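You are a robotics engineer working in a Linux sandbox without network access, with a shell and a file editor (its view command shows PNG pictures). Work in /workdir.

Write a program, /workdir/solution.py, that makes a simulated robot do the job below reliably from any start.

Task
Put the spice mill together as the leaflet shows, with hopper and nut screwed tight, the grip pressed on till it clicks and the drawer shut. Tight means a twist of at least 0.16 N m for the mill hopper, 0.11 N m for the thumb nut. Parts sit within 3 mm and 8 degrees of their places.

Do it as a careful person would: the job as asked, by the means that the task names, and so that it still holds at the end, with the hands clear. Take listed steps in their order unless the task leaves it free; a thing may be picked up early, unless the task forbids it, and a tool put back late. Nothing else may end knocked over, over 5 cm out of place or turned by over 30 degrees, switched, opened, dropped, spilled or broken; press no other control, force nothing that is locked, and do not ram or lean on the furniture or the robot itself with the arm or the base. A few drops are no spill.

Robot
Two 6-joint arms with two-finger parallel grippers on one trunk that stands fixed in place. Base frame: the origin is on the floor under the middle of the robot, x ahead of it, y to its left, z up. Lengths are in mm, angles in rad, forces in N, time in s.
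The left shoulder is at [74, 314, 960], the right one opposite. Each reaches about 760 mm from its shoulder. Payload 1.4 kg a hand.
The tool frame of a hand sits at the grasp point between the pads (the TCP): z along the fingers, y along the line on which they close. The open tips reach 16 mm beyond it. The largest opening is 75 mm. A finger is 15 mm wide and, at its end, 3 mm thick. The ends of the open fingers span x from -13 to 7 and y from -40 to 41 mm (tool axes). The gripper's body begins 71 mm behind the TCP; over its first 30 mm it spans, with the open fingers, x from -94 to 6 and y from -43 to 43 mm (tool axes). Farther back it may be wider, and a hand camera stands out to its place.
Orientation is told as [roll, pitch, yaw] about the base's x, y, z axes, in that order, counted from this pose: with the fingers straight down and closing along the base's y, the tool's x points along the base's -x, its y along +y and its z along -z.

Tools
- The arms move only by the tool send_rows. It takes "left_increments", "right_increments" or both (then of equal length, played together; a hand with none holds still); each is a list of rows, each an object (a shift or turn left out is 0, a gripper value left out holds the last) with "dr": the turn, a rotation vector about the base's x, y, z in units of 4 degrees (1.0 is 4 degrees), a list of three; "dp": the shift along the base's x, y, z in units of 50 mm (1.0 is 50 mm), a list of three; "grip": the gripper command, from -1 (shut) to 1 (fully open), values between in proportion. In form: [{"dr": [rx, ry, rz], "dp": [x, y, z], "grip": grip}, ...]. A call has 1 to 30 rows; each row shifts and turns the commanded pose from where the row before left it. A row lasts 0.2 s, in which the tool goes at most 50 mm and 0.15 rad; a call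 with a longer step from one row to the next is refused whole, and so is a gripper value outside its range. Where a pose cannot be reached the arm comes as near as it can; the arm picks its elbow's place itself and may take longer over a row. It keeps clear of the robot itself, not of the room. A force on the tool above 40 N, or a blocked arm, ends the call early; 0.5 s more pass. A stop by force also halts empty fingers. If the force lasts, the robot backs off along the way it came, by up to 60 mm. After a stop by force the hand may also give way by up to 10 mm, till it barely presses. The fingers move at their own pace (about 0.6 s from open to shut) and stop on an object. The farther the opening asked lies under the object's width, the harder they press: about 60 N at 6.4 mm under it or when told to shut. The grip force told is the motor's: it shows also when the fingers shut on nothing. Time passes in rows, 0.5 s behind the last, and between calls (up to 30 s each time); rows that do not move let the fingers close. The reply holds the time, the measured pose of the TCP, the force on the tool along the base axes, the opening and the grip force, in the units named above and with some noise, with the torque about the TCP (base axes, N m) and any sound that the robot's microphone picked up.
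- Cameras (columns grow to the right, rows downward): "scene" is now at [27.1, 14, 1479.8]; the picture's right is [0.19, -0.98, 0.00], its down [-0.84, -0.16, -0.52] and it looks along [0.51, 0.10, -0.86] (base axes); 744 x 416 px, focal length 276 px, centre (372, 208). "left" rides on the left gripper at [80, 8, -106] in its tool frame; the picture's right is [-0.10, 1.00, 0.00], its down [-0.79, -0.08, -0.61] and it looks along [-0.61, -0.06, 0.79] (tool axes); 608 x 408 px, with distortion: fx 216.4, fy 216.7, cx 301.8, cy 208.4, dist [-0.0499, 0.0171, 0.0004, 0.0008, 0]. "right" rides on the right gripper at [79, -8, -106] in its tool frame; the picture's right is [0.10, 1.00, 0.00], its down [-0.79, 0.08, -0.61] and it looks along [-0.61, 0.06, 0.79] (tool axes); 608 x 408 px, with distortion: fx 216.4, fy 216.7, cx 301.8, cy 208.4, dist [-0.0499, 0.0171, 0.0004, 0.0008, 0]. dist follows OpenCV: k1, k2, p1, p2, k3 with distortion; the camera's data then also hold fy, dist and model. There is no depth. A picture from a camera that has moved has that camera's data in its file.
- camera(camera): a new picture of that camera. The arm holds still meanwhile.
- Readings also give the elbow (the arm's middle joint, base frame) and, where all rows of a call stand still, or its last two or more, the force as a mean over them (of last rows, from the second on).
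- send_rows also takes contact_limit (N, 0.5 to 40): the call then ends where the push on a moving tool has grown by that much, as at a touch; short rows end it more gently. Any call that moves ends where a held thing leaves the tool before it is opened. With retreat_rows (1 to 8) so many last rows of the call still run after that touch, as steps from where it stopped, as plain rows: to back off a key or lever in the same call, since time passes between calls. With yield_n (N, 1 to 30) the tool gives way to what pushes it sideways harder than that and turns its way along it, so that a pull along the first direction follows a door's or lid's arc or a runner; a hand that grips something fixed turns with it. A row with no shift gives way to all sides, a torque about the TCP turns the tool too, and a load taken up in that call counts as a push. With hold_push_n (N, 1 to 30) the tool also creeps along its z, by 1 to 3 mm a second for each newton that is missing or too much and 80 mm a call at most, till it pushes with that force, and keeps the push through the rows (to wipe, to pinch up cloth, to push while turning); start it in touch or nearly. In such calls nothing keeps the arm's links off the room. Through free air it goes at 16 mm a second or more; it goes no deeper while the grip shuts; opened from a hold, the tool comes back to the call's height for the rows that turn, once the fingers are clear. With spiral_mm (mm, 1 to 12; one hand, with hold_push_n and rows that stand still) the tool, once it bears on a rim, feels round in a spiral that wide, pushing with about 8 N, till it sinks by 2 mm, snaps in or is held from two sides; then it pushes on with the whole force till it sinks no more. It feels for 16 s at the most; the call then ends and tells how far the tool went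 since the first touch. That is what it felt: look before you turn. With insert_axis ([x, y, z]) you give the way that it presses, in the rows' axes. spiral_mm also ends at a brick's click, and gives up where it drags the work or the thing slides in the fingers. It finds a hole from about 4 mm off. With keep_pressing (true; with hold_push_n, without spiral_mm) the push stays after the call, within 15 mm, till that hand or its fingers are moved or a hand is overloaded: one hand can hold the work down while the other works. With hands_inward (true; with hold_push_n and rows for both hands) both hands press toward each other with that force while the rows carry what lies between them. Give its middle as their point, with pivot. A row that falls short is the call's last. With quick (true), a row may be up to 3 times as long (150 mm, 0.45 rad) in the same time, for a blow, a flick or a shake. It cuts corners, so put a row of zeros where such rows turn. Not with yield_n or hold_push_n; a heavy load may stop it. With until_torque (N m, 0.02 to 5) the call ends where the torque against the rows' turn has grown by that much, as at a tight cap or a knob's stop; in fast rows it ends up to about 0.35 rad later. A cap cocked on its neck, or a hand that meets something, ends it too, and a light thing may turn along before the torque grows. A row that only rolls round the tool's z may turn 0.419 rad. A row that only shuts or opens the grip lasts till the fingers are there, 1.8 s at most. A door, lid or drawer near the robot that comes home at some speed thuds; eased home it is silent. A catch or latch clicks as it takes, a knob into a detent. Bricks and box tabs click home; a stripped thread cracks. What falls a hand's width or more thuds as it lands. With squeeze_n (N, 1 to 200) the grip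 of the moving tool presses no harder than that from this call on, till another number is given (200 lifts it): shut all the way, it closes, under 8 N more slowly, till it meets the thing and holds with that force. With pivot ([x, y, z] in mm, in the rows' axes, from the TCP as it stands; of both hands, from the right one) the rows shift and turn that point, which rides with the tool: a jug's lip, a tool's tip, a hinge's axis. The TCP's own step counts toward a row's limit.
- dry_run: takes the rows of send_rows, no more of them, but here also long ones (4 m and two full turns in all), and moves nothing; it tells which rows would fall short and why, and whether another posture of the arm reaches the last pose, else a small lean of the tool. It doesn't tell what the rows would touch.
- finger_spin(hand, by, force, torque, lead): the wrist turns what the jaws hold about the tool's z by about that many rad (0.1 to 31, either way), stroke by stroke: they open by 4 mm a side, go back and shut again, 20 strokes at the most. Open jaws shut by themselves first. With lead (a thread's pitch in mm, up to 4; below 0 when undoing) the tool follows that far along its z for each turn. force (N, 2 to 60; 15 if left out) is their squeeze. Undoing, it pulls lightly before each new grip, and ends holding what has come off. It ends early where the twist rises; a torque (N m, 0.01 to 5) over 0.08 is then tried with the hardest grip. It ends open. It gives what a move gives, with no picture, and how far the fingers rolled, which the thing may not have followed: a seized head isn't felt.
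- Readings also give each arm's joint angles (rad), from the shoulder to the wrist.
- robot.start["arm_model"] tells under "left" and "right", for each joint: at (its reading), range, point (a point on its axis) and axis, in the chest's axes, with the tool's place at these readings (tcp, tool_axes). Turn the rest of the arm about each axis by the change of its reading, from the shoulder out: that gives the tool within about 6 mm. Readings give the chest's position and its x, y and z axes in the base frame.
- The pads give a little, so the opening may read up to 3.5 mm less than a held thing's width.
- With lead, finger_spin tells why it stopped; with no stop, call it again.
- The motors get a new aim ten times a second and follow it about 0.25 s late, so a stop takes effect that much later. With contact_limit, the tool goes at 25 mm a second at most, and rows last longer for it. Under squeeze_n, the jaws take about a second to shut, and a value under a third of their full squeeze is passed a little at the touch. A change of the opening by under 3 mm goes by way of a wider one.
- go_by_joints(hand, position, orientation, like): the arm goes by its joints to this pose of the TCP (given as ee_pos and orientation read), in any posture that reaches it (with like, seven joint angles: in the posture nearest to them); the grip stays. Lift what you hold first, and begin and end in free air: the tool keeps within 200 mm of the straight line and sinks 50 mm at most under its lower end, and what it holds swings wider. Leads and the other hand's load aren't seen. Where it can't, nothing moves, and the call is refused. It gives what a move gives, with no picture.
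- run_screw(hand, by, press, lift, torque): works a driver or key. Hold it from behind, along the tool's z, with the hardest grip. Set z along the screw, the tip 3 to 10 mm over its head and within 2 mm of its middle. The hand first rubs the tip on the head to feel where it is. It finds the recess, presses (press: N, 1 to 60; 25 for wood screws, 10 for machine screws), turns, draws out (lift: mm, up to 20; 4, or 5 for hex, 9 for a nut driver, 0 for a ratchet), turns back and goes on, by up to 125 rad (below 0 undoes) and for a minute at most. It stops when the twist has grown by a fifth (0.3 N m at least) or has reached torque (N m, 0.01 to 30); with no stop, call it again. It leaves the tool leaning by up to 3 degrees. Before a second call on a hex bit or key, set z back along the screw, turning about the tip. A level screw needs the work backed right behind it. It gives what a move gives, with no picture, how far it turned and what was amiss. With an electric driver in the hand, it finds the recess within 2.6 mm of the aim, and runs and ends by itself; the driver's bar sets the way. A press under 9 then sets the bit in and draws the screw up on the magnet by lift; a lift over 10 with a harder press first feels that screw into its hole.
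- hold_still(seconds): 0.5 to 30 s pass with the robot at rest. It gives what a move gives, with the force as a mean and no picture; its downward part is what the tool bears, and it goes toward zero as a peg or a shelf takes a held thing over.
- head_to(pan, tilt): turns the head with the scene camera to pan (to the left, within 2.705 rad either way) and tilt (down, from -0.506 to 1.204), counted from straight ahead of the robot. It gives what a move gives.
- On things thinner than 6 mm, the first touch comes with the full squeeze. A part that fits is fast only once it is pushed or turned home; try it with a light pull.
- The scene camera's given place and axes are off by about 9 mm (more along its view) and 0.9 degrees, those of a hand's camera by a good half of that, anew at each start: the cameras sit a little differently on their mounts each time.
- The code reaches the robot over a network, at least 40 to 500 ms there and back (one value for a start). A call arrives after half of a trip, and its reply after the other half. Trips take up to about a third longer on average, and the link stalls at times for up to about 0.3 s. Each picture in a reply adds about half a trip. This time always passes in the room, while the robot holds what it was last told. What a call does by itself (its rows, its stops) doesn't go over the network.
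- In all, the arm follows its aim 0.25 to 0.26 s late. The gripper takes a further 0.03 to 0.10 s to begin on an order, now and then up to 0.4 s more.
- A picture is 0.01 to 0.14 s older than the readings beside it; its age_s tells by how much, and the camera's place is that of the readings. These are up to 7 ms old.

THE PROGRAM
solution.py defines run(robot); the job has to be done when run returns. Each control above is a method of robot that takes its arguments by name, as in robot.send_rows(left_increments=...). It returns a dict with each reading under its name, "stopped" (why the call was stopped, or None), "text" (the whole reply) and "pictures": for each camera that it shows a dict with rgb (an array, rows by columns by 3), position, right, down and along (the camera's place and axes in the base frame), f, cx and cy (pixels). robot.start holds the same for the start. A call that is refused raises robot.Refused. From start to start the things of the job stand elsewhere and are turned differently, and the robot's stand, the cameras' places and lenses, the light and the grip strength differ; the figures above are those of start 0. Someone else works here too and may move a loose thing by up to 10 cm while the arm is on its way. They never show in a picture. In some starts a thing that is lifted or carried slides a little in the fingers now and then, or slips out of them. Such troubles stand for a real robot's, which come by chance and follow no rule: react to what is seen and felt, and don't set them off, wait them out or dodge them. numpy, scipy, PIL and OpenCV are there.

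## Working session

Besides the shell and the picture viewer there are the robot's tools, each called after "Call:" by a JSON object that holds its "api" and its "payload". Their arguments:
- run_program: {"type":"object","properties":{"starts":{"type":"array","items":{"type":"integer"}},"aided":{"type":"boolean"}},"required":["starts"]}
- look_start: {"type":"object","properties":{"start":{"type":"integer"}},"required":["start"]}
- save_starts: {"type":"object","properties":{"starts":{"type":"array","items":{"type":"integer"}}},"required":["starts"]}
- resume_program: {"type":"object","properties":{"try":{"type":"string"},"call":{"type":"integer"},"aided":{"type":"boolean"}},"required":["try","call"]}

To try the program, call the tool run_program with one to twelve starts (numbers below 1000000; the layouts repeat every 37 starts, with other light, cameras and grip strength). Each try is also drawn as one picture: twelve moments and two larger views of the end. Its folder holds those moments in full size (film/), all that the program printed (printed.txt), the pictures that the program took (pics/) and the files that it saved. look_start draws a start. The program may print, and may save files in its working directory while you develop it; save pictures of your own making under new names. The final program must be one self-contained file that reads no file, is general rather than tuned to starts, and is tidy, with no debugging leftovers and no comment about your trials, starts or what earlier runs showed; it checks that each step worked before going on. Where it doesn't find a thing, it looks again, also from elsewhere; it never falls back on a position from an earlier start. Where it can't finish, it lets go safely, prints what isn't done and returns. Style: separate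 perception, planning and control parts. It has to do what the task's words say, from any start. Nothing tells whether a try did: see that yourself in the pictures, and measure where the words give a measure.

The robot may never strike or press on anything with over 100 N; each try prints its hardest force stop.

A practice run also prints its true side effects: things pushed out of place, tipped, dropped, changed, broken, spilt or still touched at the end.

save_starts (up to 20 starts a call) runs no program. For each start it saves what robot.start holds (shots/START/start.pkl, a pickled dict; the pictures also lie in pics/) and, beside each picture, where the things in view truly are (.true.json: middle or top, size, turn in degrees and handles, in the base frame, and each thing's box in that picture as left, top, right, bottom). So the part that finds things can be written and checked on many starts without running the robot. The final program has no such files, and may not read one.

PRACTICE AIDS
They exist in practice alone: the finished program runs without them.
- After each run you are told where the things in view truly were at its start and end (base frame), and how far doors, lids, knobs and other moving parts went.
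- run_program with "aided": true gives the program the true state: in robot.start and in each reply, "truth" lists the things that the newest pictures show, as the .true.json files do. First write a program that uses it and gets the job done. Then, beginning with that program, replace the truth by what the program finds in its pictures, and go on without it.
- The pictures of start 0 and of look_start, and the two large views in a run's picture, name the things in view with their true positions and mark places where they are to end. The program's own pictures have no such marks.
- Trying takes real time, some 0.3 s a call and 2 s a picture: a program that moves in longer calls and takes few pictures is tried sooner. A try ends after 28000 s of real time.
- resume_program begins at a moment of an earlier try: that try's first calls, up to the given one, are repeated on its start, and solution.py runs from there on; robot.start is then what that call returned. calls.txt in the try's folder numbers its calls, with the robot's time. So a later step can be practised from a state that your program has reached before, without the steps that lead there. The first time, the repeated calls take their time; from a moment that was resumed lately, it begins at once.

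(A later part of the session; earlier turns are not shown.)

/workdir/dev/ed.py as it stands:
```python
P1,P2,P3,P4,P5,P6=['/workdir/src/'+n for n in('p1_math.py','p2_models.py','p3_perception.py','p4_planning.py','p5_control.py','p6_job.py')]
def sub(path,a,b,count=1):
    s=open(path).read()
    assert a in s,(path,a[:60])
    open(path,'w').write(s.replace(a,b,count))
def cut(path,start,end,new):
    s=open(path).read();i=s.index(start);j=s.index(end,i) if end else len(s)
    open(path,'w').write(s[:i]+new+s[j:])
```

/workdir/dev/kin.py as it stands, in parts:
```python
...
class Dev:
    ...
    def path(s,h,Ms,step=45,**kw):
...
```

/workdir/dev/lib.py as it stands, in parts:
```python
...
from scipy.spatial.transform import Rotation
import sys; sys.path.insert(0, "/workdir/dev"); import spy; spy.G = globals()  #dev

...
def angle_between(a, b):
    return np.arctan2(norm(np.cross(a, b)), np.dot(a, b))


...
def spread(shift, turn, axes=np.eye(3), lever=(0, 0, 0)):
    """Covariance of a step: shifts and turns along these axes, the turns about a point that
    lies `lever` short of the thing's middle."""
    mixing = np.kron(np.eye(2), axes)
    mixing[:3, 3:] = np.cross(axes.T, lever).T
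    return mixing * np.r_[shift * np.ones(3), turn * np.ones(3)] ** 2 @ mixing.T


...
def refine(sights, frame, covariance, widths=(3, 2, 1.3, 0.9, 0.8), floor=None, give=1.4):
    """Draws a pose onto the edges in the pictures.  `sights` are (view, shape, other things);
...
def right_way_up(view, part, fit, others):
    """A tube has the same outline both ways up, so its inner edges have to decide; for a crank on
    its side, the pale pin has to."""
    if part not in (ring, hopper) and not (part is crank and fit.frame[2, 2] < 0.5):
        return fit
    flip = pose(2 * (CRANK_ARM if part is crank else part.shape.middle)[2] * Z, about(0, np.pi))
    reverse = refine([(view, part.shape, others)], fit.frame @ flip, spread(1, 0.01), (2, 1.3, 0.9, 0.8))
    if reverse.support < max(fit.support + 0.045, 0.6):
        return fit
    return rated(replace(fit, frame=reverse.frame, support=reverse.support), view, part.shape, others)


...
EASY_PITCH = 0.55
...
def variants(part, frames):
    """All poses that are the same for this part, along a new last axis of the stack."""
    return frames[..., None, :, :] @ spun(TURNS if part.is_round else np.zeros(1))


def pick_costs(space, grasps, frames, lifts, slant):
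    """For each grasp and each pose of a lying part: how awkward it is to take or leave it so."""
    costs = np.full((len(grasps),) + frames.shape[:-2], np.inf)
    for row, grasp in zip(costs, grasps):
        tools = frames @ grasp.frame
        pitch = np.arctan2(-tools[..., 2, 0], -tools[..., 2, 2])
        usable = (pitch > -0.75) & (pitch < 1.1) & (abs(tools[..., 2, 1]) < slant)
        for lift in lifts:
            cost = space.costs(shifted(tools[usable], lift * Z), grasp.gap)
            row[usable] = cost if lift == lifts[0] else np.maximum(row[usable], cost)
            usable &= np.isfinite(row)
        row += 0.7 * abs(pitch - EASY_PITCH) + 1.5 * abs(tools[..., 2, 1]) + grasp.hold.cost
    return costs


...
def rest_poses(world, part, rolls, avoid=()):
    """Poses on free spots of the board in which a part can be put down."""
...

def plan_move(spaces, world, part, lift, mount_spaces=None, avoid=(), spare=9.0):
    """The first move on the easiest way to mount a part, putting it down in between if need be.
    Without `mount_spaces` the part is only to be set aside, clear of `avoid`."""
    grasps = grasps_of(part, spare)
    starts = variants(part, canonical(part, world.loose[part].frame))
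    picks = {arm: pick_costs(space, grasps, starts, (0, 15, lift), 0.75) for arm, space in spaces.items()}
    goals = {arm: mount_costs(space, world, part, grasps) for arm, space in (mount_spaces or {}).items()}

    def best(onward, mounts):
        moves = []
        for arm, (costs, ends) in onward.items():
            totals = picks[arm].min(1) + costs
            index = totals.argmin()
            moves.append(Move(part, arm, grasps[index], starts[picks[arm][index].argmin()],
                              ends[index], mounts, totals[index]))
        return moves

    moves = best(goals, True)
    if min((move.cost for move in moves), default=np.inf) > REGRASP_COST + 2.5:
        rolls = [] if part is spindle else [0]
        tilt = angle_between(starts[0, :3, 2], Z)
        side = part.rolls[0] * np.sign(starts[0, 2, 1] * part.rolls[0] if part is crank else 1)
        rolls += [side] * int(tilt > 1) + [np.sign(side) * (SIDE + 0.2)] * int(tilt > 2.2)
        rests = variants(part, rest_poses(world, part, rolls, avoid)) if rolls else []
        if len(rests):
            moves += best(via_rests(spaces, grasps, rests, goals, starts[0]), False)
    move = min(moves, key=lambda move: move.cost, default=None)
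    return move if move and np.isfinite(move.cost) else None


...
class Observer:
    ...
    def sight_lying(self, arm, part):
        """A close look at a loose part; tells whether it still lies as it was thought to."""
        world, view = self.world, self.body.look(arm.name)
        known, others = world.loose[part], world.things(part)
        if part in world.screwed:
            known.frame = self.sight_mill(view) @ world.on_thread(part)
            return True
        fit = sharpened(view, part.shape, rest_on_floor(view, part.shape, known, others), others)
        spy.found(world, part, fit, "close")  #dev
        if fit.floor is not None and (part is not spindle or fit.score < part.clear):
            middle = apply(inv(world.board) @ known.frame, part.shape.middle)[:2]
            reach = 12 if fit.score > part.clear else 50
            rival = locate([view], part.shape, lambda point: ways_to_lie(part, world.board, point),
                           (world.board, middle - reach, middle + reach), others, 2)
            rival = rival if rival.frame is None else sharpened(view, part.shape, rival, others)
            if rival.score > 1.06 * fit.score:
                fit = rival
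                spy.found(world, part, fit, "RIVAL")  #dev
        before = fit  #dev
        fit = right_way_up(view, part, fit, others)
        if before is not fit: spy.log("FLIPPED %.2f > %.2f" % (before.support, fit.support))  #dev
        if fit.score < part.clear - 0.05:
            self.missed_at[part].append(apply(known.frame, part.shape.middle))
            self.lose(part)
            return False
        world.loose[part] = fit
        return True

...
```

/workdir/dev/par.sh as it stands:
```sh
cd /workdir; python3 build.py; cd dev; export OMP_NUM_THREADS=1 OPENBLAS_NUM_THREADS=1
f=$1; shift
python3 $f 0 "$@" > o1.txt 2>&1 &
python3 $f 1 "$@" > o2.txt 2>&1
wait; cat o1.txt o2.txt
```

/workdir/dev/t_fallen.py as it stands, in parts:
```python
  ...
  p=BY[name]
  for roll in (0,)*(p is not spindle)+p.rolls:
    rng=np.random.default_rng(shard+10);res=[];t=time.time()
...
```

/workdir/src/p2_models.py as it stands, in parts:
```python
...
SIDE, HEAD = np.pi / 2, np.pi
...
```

View /workdir/v/b.png

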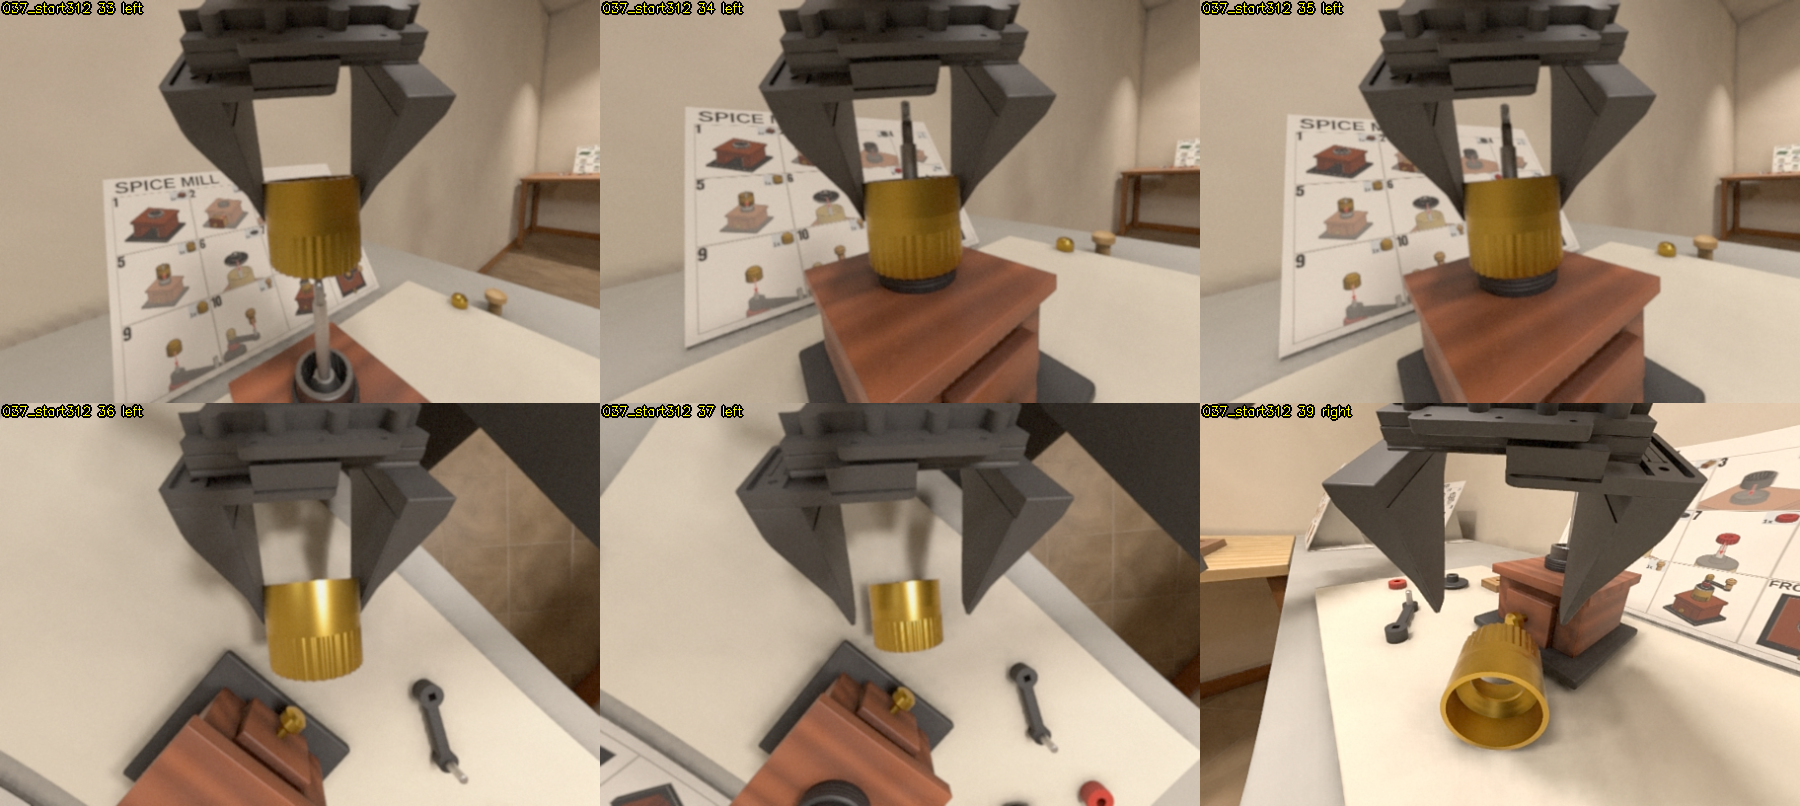

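```bash
cd /workdir; cat > /tmp/e.py <<'E'
import sys;sys.path.insert(0,'/workdir/dev')
from ed import *
sub(P3,'''    reverse = refine([(view, part.shape, others)], fit.frame @ flip, spread(1, 0.01), (2, 1.3, 0.9, 0.8))
    if reverse.support < max(fit.support + 0.045, 0.6):
''','''    same, reverse = (refine([(view, part.shape, others)], frame, spread(1, 0.01), (2, 1.3, 0.9, 0.8))
                     for frame in (fit.frame, fit.frame @ flip))
    if reverse.support < max(max(fit.support, same.support) + 0.045, 0.6):
''')
sub(P6,"        if fit.score < part.clear - 0.05:\n            self.missed_at","        if fit.score < part.clear - (0.15 if fit.support > 0.7 else 0.05):\n            self.missed_at")
E
python3 /tmp/e.py; cd dev; sed -i 's/for roll in (0,)\*(p is not spindle)+p.rolls:/for roll in p.rolls:/' t_fallen.py; time bash par.sh t_fallen.py crank drawer
```

```text
crank     roll -1.57 rL L rR L rL ![155 -54] R rR  53s
crank     roll  1.57 ![  25 -280] ![  66 -137] ![  38 -162] ![ -42 -138] ![  74 -284] rL ![  -1 -146] ![ -13 -189]  60s
drawer    roll -1.57 lrL rL rL lR lrL rR rrL rL  52s
drawer    roll  3.14 rlL rlrL ![  66 -188] ![ -35 -101] ![ -80 -102] ![-117 -129] ![-140  -83] rR  75s
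crank     roll -1.57 rR rL ![ -22 -153] rR R R R L  49s
crank     roll  1.57 ![  95 -193] ![  95 -167] rL ![ -18 -300] ![ -96 -298] ![  29 -227] ![  37 -166] ![  52 -124]  60s
drawer    roll -1.57 rL rlR R lrL R rL lrL rL  44s
drawer    roll  3.14 rlrL llrL rR rlR rR rlR rlR lrL  81s
real	4m0.369s
user	7m44.689s
sys	0m1.910s
```

```bash
cd /workdir; cat > /tmp/e.py <<'E'
import sys;sys.path.insert(0,'/workdir/dev')
from ed import *
sub(P4,"usable = (pitch > -0.75) & (pitch < 1.1)","usable = (pitch > -0.8) & (pitch < 1.1)")
sub(P4,"row += 0.7 * abs(pitch - EASY_PITCH) + 1.5","row += 0.7 * abs(pitch - EASY_PITCH) + 2 * (pitch < -0.7) + 1.5")
E
python3 /tmp/e.py; cd dev; time bash par.sh t_fallen.py crank drawer
```

```text
crank     roll -1.57 rL L rR L rL rrR R rR  64s
crank     roll  1.57 lL rrR rR llL rrL rL rrL lL  73s
drawer    roll -1.57 lrL rL rL lR lrL rR rrL rL  56s
drawer    roll  3.14 rlL rlR ![  66 -188] ![ -35 -101] ![ -80 -102] ![-117 -129] ![-140  -83] rR  62s
crank     roll -1.57 rR rrL rrR rR rL R R L  65s
crank     roll  1.57 rlL rlL rL rR lL rrL rlL llL  85s
drawer    roll -1.57 rL rlR R lrL R rL R rL  38s
drawer    roll  3.14 rR lrR rL rlR rL rlR rlR lrL  65s
real	4m16.379s
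user	8m17.897s
sys	0m1.892s
```

```bash
cd /workdir; cat > /tmp/e.py <<'E'
import sys;sys.path.insert(0,'/workdir/dev')
from ed import *
cut(P4,"        rolls = [] if part is spindle else [0]\n","        rests = variants(part, rest_poses(world, part, rolls","        rolls = rest_rolls(part, starts[0])\n")
sub(P4,"def plan_move(",'''def rest_rolls(part, frame):
    """How a part may be put down on its way from this pose to an upright one."""
    tilt, rolls = angle_between(frame[:3, 2], Z), [] if part is spindle else [0]
    if tilt > 1:
        rolls.append(np.sign(frame[2, 1]) * SIDE if part is crank else part.rolls[0])
    if tilt > 2.2:
        rolls.append(SIDE + 0.2 if part.is_round else HEAD)
    return rolls


def plan_move(''')
E
python3 /tmp/e.py; cd dev; time bash par.sh t_fallen.py drawer "thumb nut" grip collar hopper "ring burr"
```

```text
drawer    roll -1.57 lrL rL rL lR lrL rR rrL rL  54s
drawer    roll  3.14 rlL rlR rrL ![ -35 -101] llrL rrL rlrL rR  93s
thumb nut roll  1.57 R rR R rR rL R rL rL  8s
thumb nut roll  3.14 lL rR rR rR rR rR rR rR  11s
grip      roll  1.36 L R R rR L R L R  4s
grip      roll  3.14 rR rR rR rR ![-13 -86] rR rR rR  12s
collar    roll  1.57 L lL R R L L lL L  4s
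hopper    roll  1.57 lL lL lL lL L L lL lL  9s
hopper    roll  3.14 lL lL lL lL lL lL lL lL  12s
ring burr roll  1.57 L L L lL L L lL L  7s
ring burr roll  3.14 lL lL lL rR lL rR ![ 60 109] lR  20s
drawer    roll -1.57 rL rlR R lrL R rL R rL  38s
drawer    roll  3.14 rR rrlR rL lrlR rL rlR rlR lR  79s
thumb nut roll  1.57 rR rL rL lR ![ -76 -157] R rR rL  12s
thumb nut roll  3.14 rR rR rR rR rR rR lL rR  11s
grip      roll  1.36 R R R R L L R L  2s
grip      roll  3.14 rR rR rR rR ![-140 -135] lR rR rR  11s
collar    roll  1.57 L L L L rL R R L  2s
hopper    roll  1.57 L L lL R L lL L lL  6s
hopper    roll  3.14 lL lL lL lL lL lL lL lL  12s
ring burr roll  1.57 L lL L L lL L L ![ 72 110]  14s
ring burr roll  3.14 lR lR lL rR ![28 94] lR lR ![ 72 110]  24s
real	3m55.306s
user	7m18.908s
sys	0m1.810s
```

```bash
cd /workdir && ls && wc -l src/*.py && cat dev/spy.py && cat build.py
```

```text
build.py
dev
k0.py
mont.py
pics
runs
shots
solution.py
src
start0
tab.py
tab2.py
v
   301 src/p1_math.py
   249 src/p2_models.py
   554 src/p3_perception.py
   475 src/p4_planning.py
   324 src/p5_control.py
   938 src/p6_job.py
  2841 total
"""development logging only"""
import numpy as np,pickle,time,cv2
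G=None;job=None;truth={};n=0;now=0;calls=0;last=None;LOG=[]
np.set_printoptions(precision=2,suppress=True,linewidth=200)
NM={'drawer':'spice drawer','ring burr':'ring burr','spindle':'burr spindle','hopper':'mill hopper','cover':'hopper cover','collar':'thrust collar','crank':'mill crank','thumb nut':'thumb nut','grip':'crank grip'}
def log(t,level=1):
    s='%4.0fs c%d #%d %s'%(now,calls,n-1,t)
    open('log.txt','a').write('%d %s\n'%(level,s))
def note(r):
    for t in r.get('truth') or []: truth[t['name']]=dict(t,pic=n)
def reply(body,r):
    global now,calls
    now=r['time'];calls+=1
    if r['stopped'] and 'torque' not in r['stopped'] or r.get('heard'): log('STOP %s heard %s'%(r['stopped'],r.get('heard')))
    with open('calls.pkl','ab') as f: pickle.dump(dict(t=now,c=calls,**{h:dict(cmd=a.command,pose=a.read_pose,F=a.reading('ft_force'),M=a.reading('torque'),gap=a.gap,part=a.part and a.part.name) for h,a in body.arms.items()}),f)
    if now>LIMIT: abort('time')
LIMIT=1500;SETBACKS=6;aborted=False;setbacks=0
def abort(why):
    global aborted
    if not aborted: aborted=True;log('ABORT '+why);raise G['Impasse']('development limit: '+why)
def setback(s):
    global setbacks
    setbacks+=1;log('SETBACK %s'%s)
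    if setbacks>=SETBACKS: abort('setbacks')
def picture(body,cam,r):
    global n,last,calls
    note(r);n+=1;calls+=1;last=r['pictures'][cam]
def view(body,cam,v):
    W=job.world
    d=dict(pic=last,cam=cam,frame=v.frame,balls=v.balls,white=v.white,gap=body.arms[cam].gap if cam!='scene' else None,truth=dict(truth),
      board=W.board,case=W.case,table=None,turn=W.crank_turn,loose={p.name:(f.frame,f.floor,f.play) for p,f in W.loose.items()},mounted={p.name:f for p,f in W.mounted.items()},
      arms={h:dict(pose=a.pose,mount=a.kin.mount,errors=a.kin.errors,given=a.kin.given_mount,base=a.kin.given_base,part=a.part and a.part.name,grasp=a.grasp,gap=a.gap) for h,a in body.arms.items()})
    pickle.dump(d,open('view_%03d.pkl'%(n-1),'wb'))
def tw(W):
    T=truth.get('spice mill case')
    if T is None: return None
    return W.case@G['inv'](G['pose'](np.r_[T['centre'][:2],752],G['about'](2,np.radians(T['yaw'])))@G['pose']([0,5,0]))
def versus(W,p,F):
    t=truth.get(NM[p.name]);M=tw(W)
    if t is None or M is None: return ''
    e=G['apply'](F,p.shape.middle)-G['apply'](M,t['centre'])
    y='' if p.is_round else ' dyaw %.1f'%G['wrap'](np.degrees(G['heading'](F[:3,0])-G['heading'](M[:3,0]))-t['yaw'],360)
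    return ' |true%s err %s tilt %s%s'%('' if t['pic']==n-1 else '(old)',e.round(1),t['tilt'],y)
def tilt(F): return np.degrees(np.arccos(np.clip(F[2,2],-1,1)))
def calibrated(body,W,mis):
    T=truth.get('spice mill case');log('calibrated max misfit %.1f mean %.1f case %s'%(mis.max(),mis.mean(),W.case[:3,3].round(1))+(' err %s'%(G['apply'](W.case,G['CASE'].middle)-T['centre']).round(1) if T else ''))
def found(W,p,f,tag):
    if f.frame is None: log('%s %s NONE'%(tag,p.name));return
    log('%s %s %.2f (%.2f) at %s tilt %.0f'%(tag,p.name,f.score,f.support,G['apply'](f.frame,p.shape.middle).round(),tilt(f.frame))+versus(W,p,f.frame))
def move(m):
    T=m.start@m.grasp.frame
    log('MOVE %s %s %s hold %s pitch %.0f>%.0f gap %.0f cost %.1f to %s'%(m.part.name,m.arm,'mount' if m.mounts else 'ASIDE',m.grasp.hold.point,np.degrees(np.arctan2(-T[2,0],-T[2,2])),np.degrees(m.grasp.pitch),m.grasp.gap,m.cost,m.end[:3,3].round()))
def picked(W,a,miss): log('picked gap %.1f miss %s'%(a.gap,miss.round(1)))
def rel(a,A,B,p):
    c=a.pose[:3,1];h=G['unit'](np.cross(c,[0,0,1]));X=np.array([h,c,np.cross(h,c)]);s=G['step_between'](A,B,G['apply'](A,p.shape.middle))
    return '%s %s'%((X@s[:3]).round(1),np.degrees(X@s[3:]).round(1))
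def held(W,a,E,f,s):
    p=a.part;log('held %.2f %s; wide %.2f %s'%(f.score,rel(a,E,f.frame,p),s.score,rel(a,E,s.frame,p))+versus(W,p,f.frame)+' own tilt %.1f'%tilt(f.frame))
def mill(W,a,f):
    s=G['step_between'](W.case,f.frame,G['apply'](W.case,[0,0,130]));log('mill %.2f %s %s'%(f.support,s[:3].round(1),np.degrees(s[3:]).round(2)))
def verified(W,p,f,off,t):
    T=truth.get(NM[p.name]);s=''
    if T: s=' |true foot %.1f (seat %.1f) tilt %s'%(T['foot_top_z'][0]-752,p.seat[2,3],T['tilt'])
    log('VERIFY %s %.2f off %s tilt %.1f'%(p.name,f.score,off.round(1),np.degrees(t))+s)
def crank(W,case,f):
    F=G['inv'](case)@f.frame;T=truth.get('mill crank');C=truth.get('spice mill case')
    log('crank seen %.2f (%.2f) turn %.1f pin %s'%(f.score,f.support,np.degrees(G['heading'](F[:3,0])),G['apply'](F,[70,0,0]).round(1))+(' |true %.0f'%G['wrap'](T['yaw']-C['yaw'],360) if T and C else ''))
def end(j): import resource;log('END cpu %.0f rss %.0f'%(time.process_time(),resource.getrusage(resource.RUSAGE_SELF).ru_maxrss/1e3))
FAULTS=[None];injected=False;dice=None
def fault(j,arm,end):
    global injected,dice,victim
    if dice is None: dice=np.random.default_rng();victim=FAULTS[dice.integers(len(FAULTS))]
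    if injected or arm.part.name!=victim: return
    injected=True;c=j.world.case[:3,3];T=end.copy()
    T[:2,3]=(c+G['unit']((arm.pose[:3,3]-c)*[1,1,0])*dice.uniform(25,60))[:2];T[2,3]=max(T[2,3]+arm.part.entry+30,752+225)
    j.carry(arm,T);arm.send([arm.grip_row(60)]);log('INJECTED DROP at %s'%(T[:3,3]-c).round())
    arm.part,arm.sag=None,arm.bare_sag
    raise G['Setback']('injected drop of the '+victim)
import glob,sys,re
def text(final=False,upto=99):
    out=''
    for f in sorted(glob.glob('/workdir/src/p[0-9]_*.py')):
        if int(f.split('/')[-1][1])<=upto: out+=open(f).read()
    if final: out=''.join(l for l in out.splitlines(True) if not l.rstrip().endswith('#dev'))
    return out
if __name__=='__main__':
    open('/workdir/dev/lib.py','w').write(text())
    if len(sys.argv)>1: open('/workdir/solution.py','w').write(text(sys.argv[1]=='final'))
```

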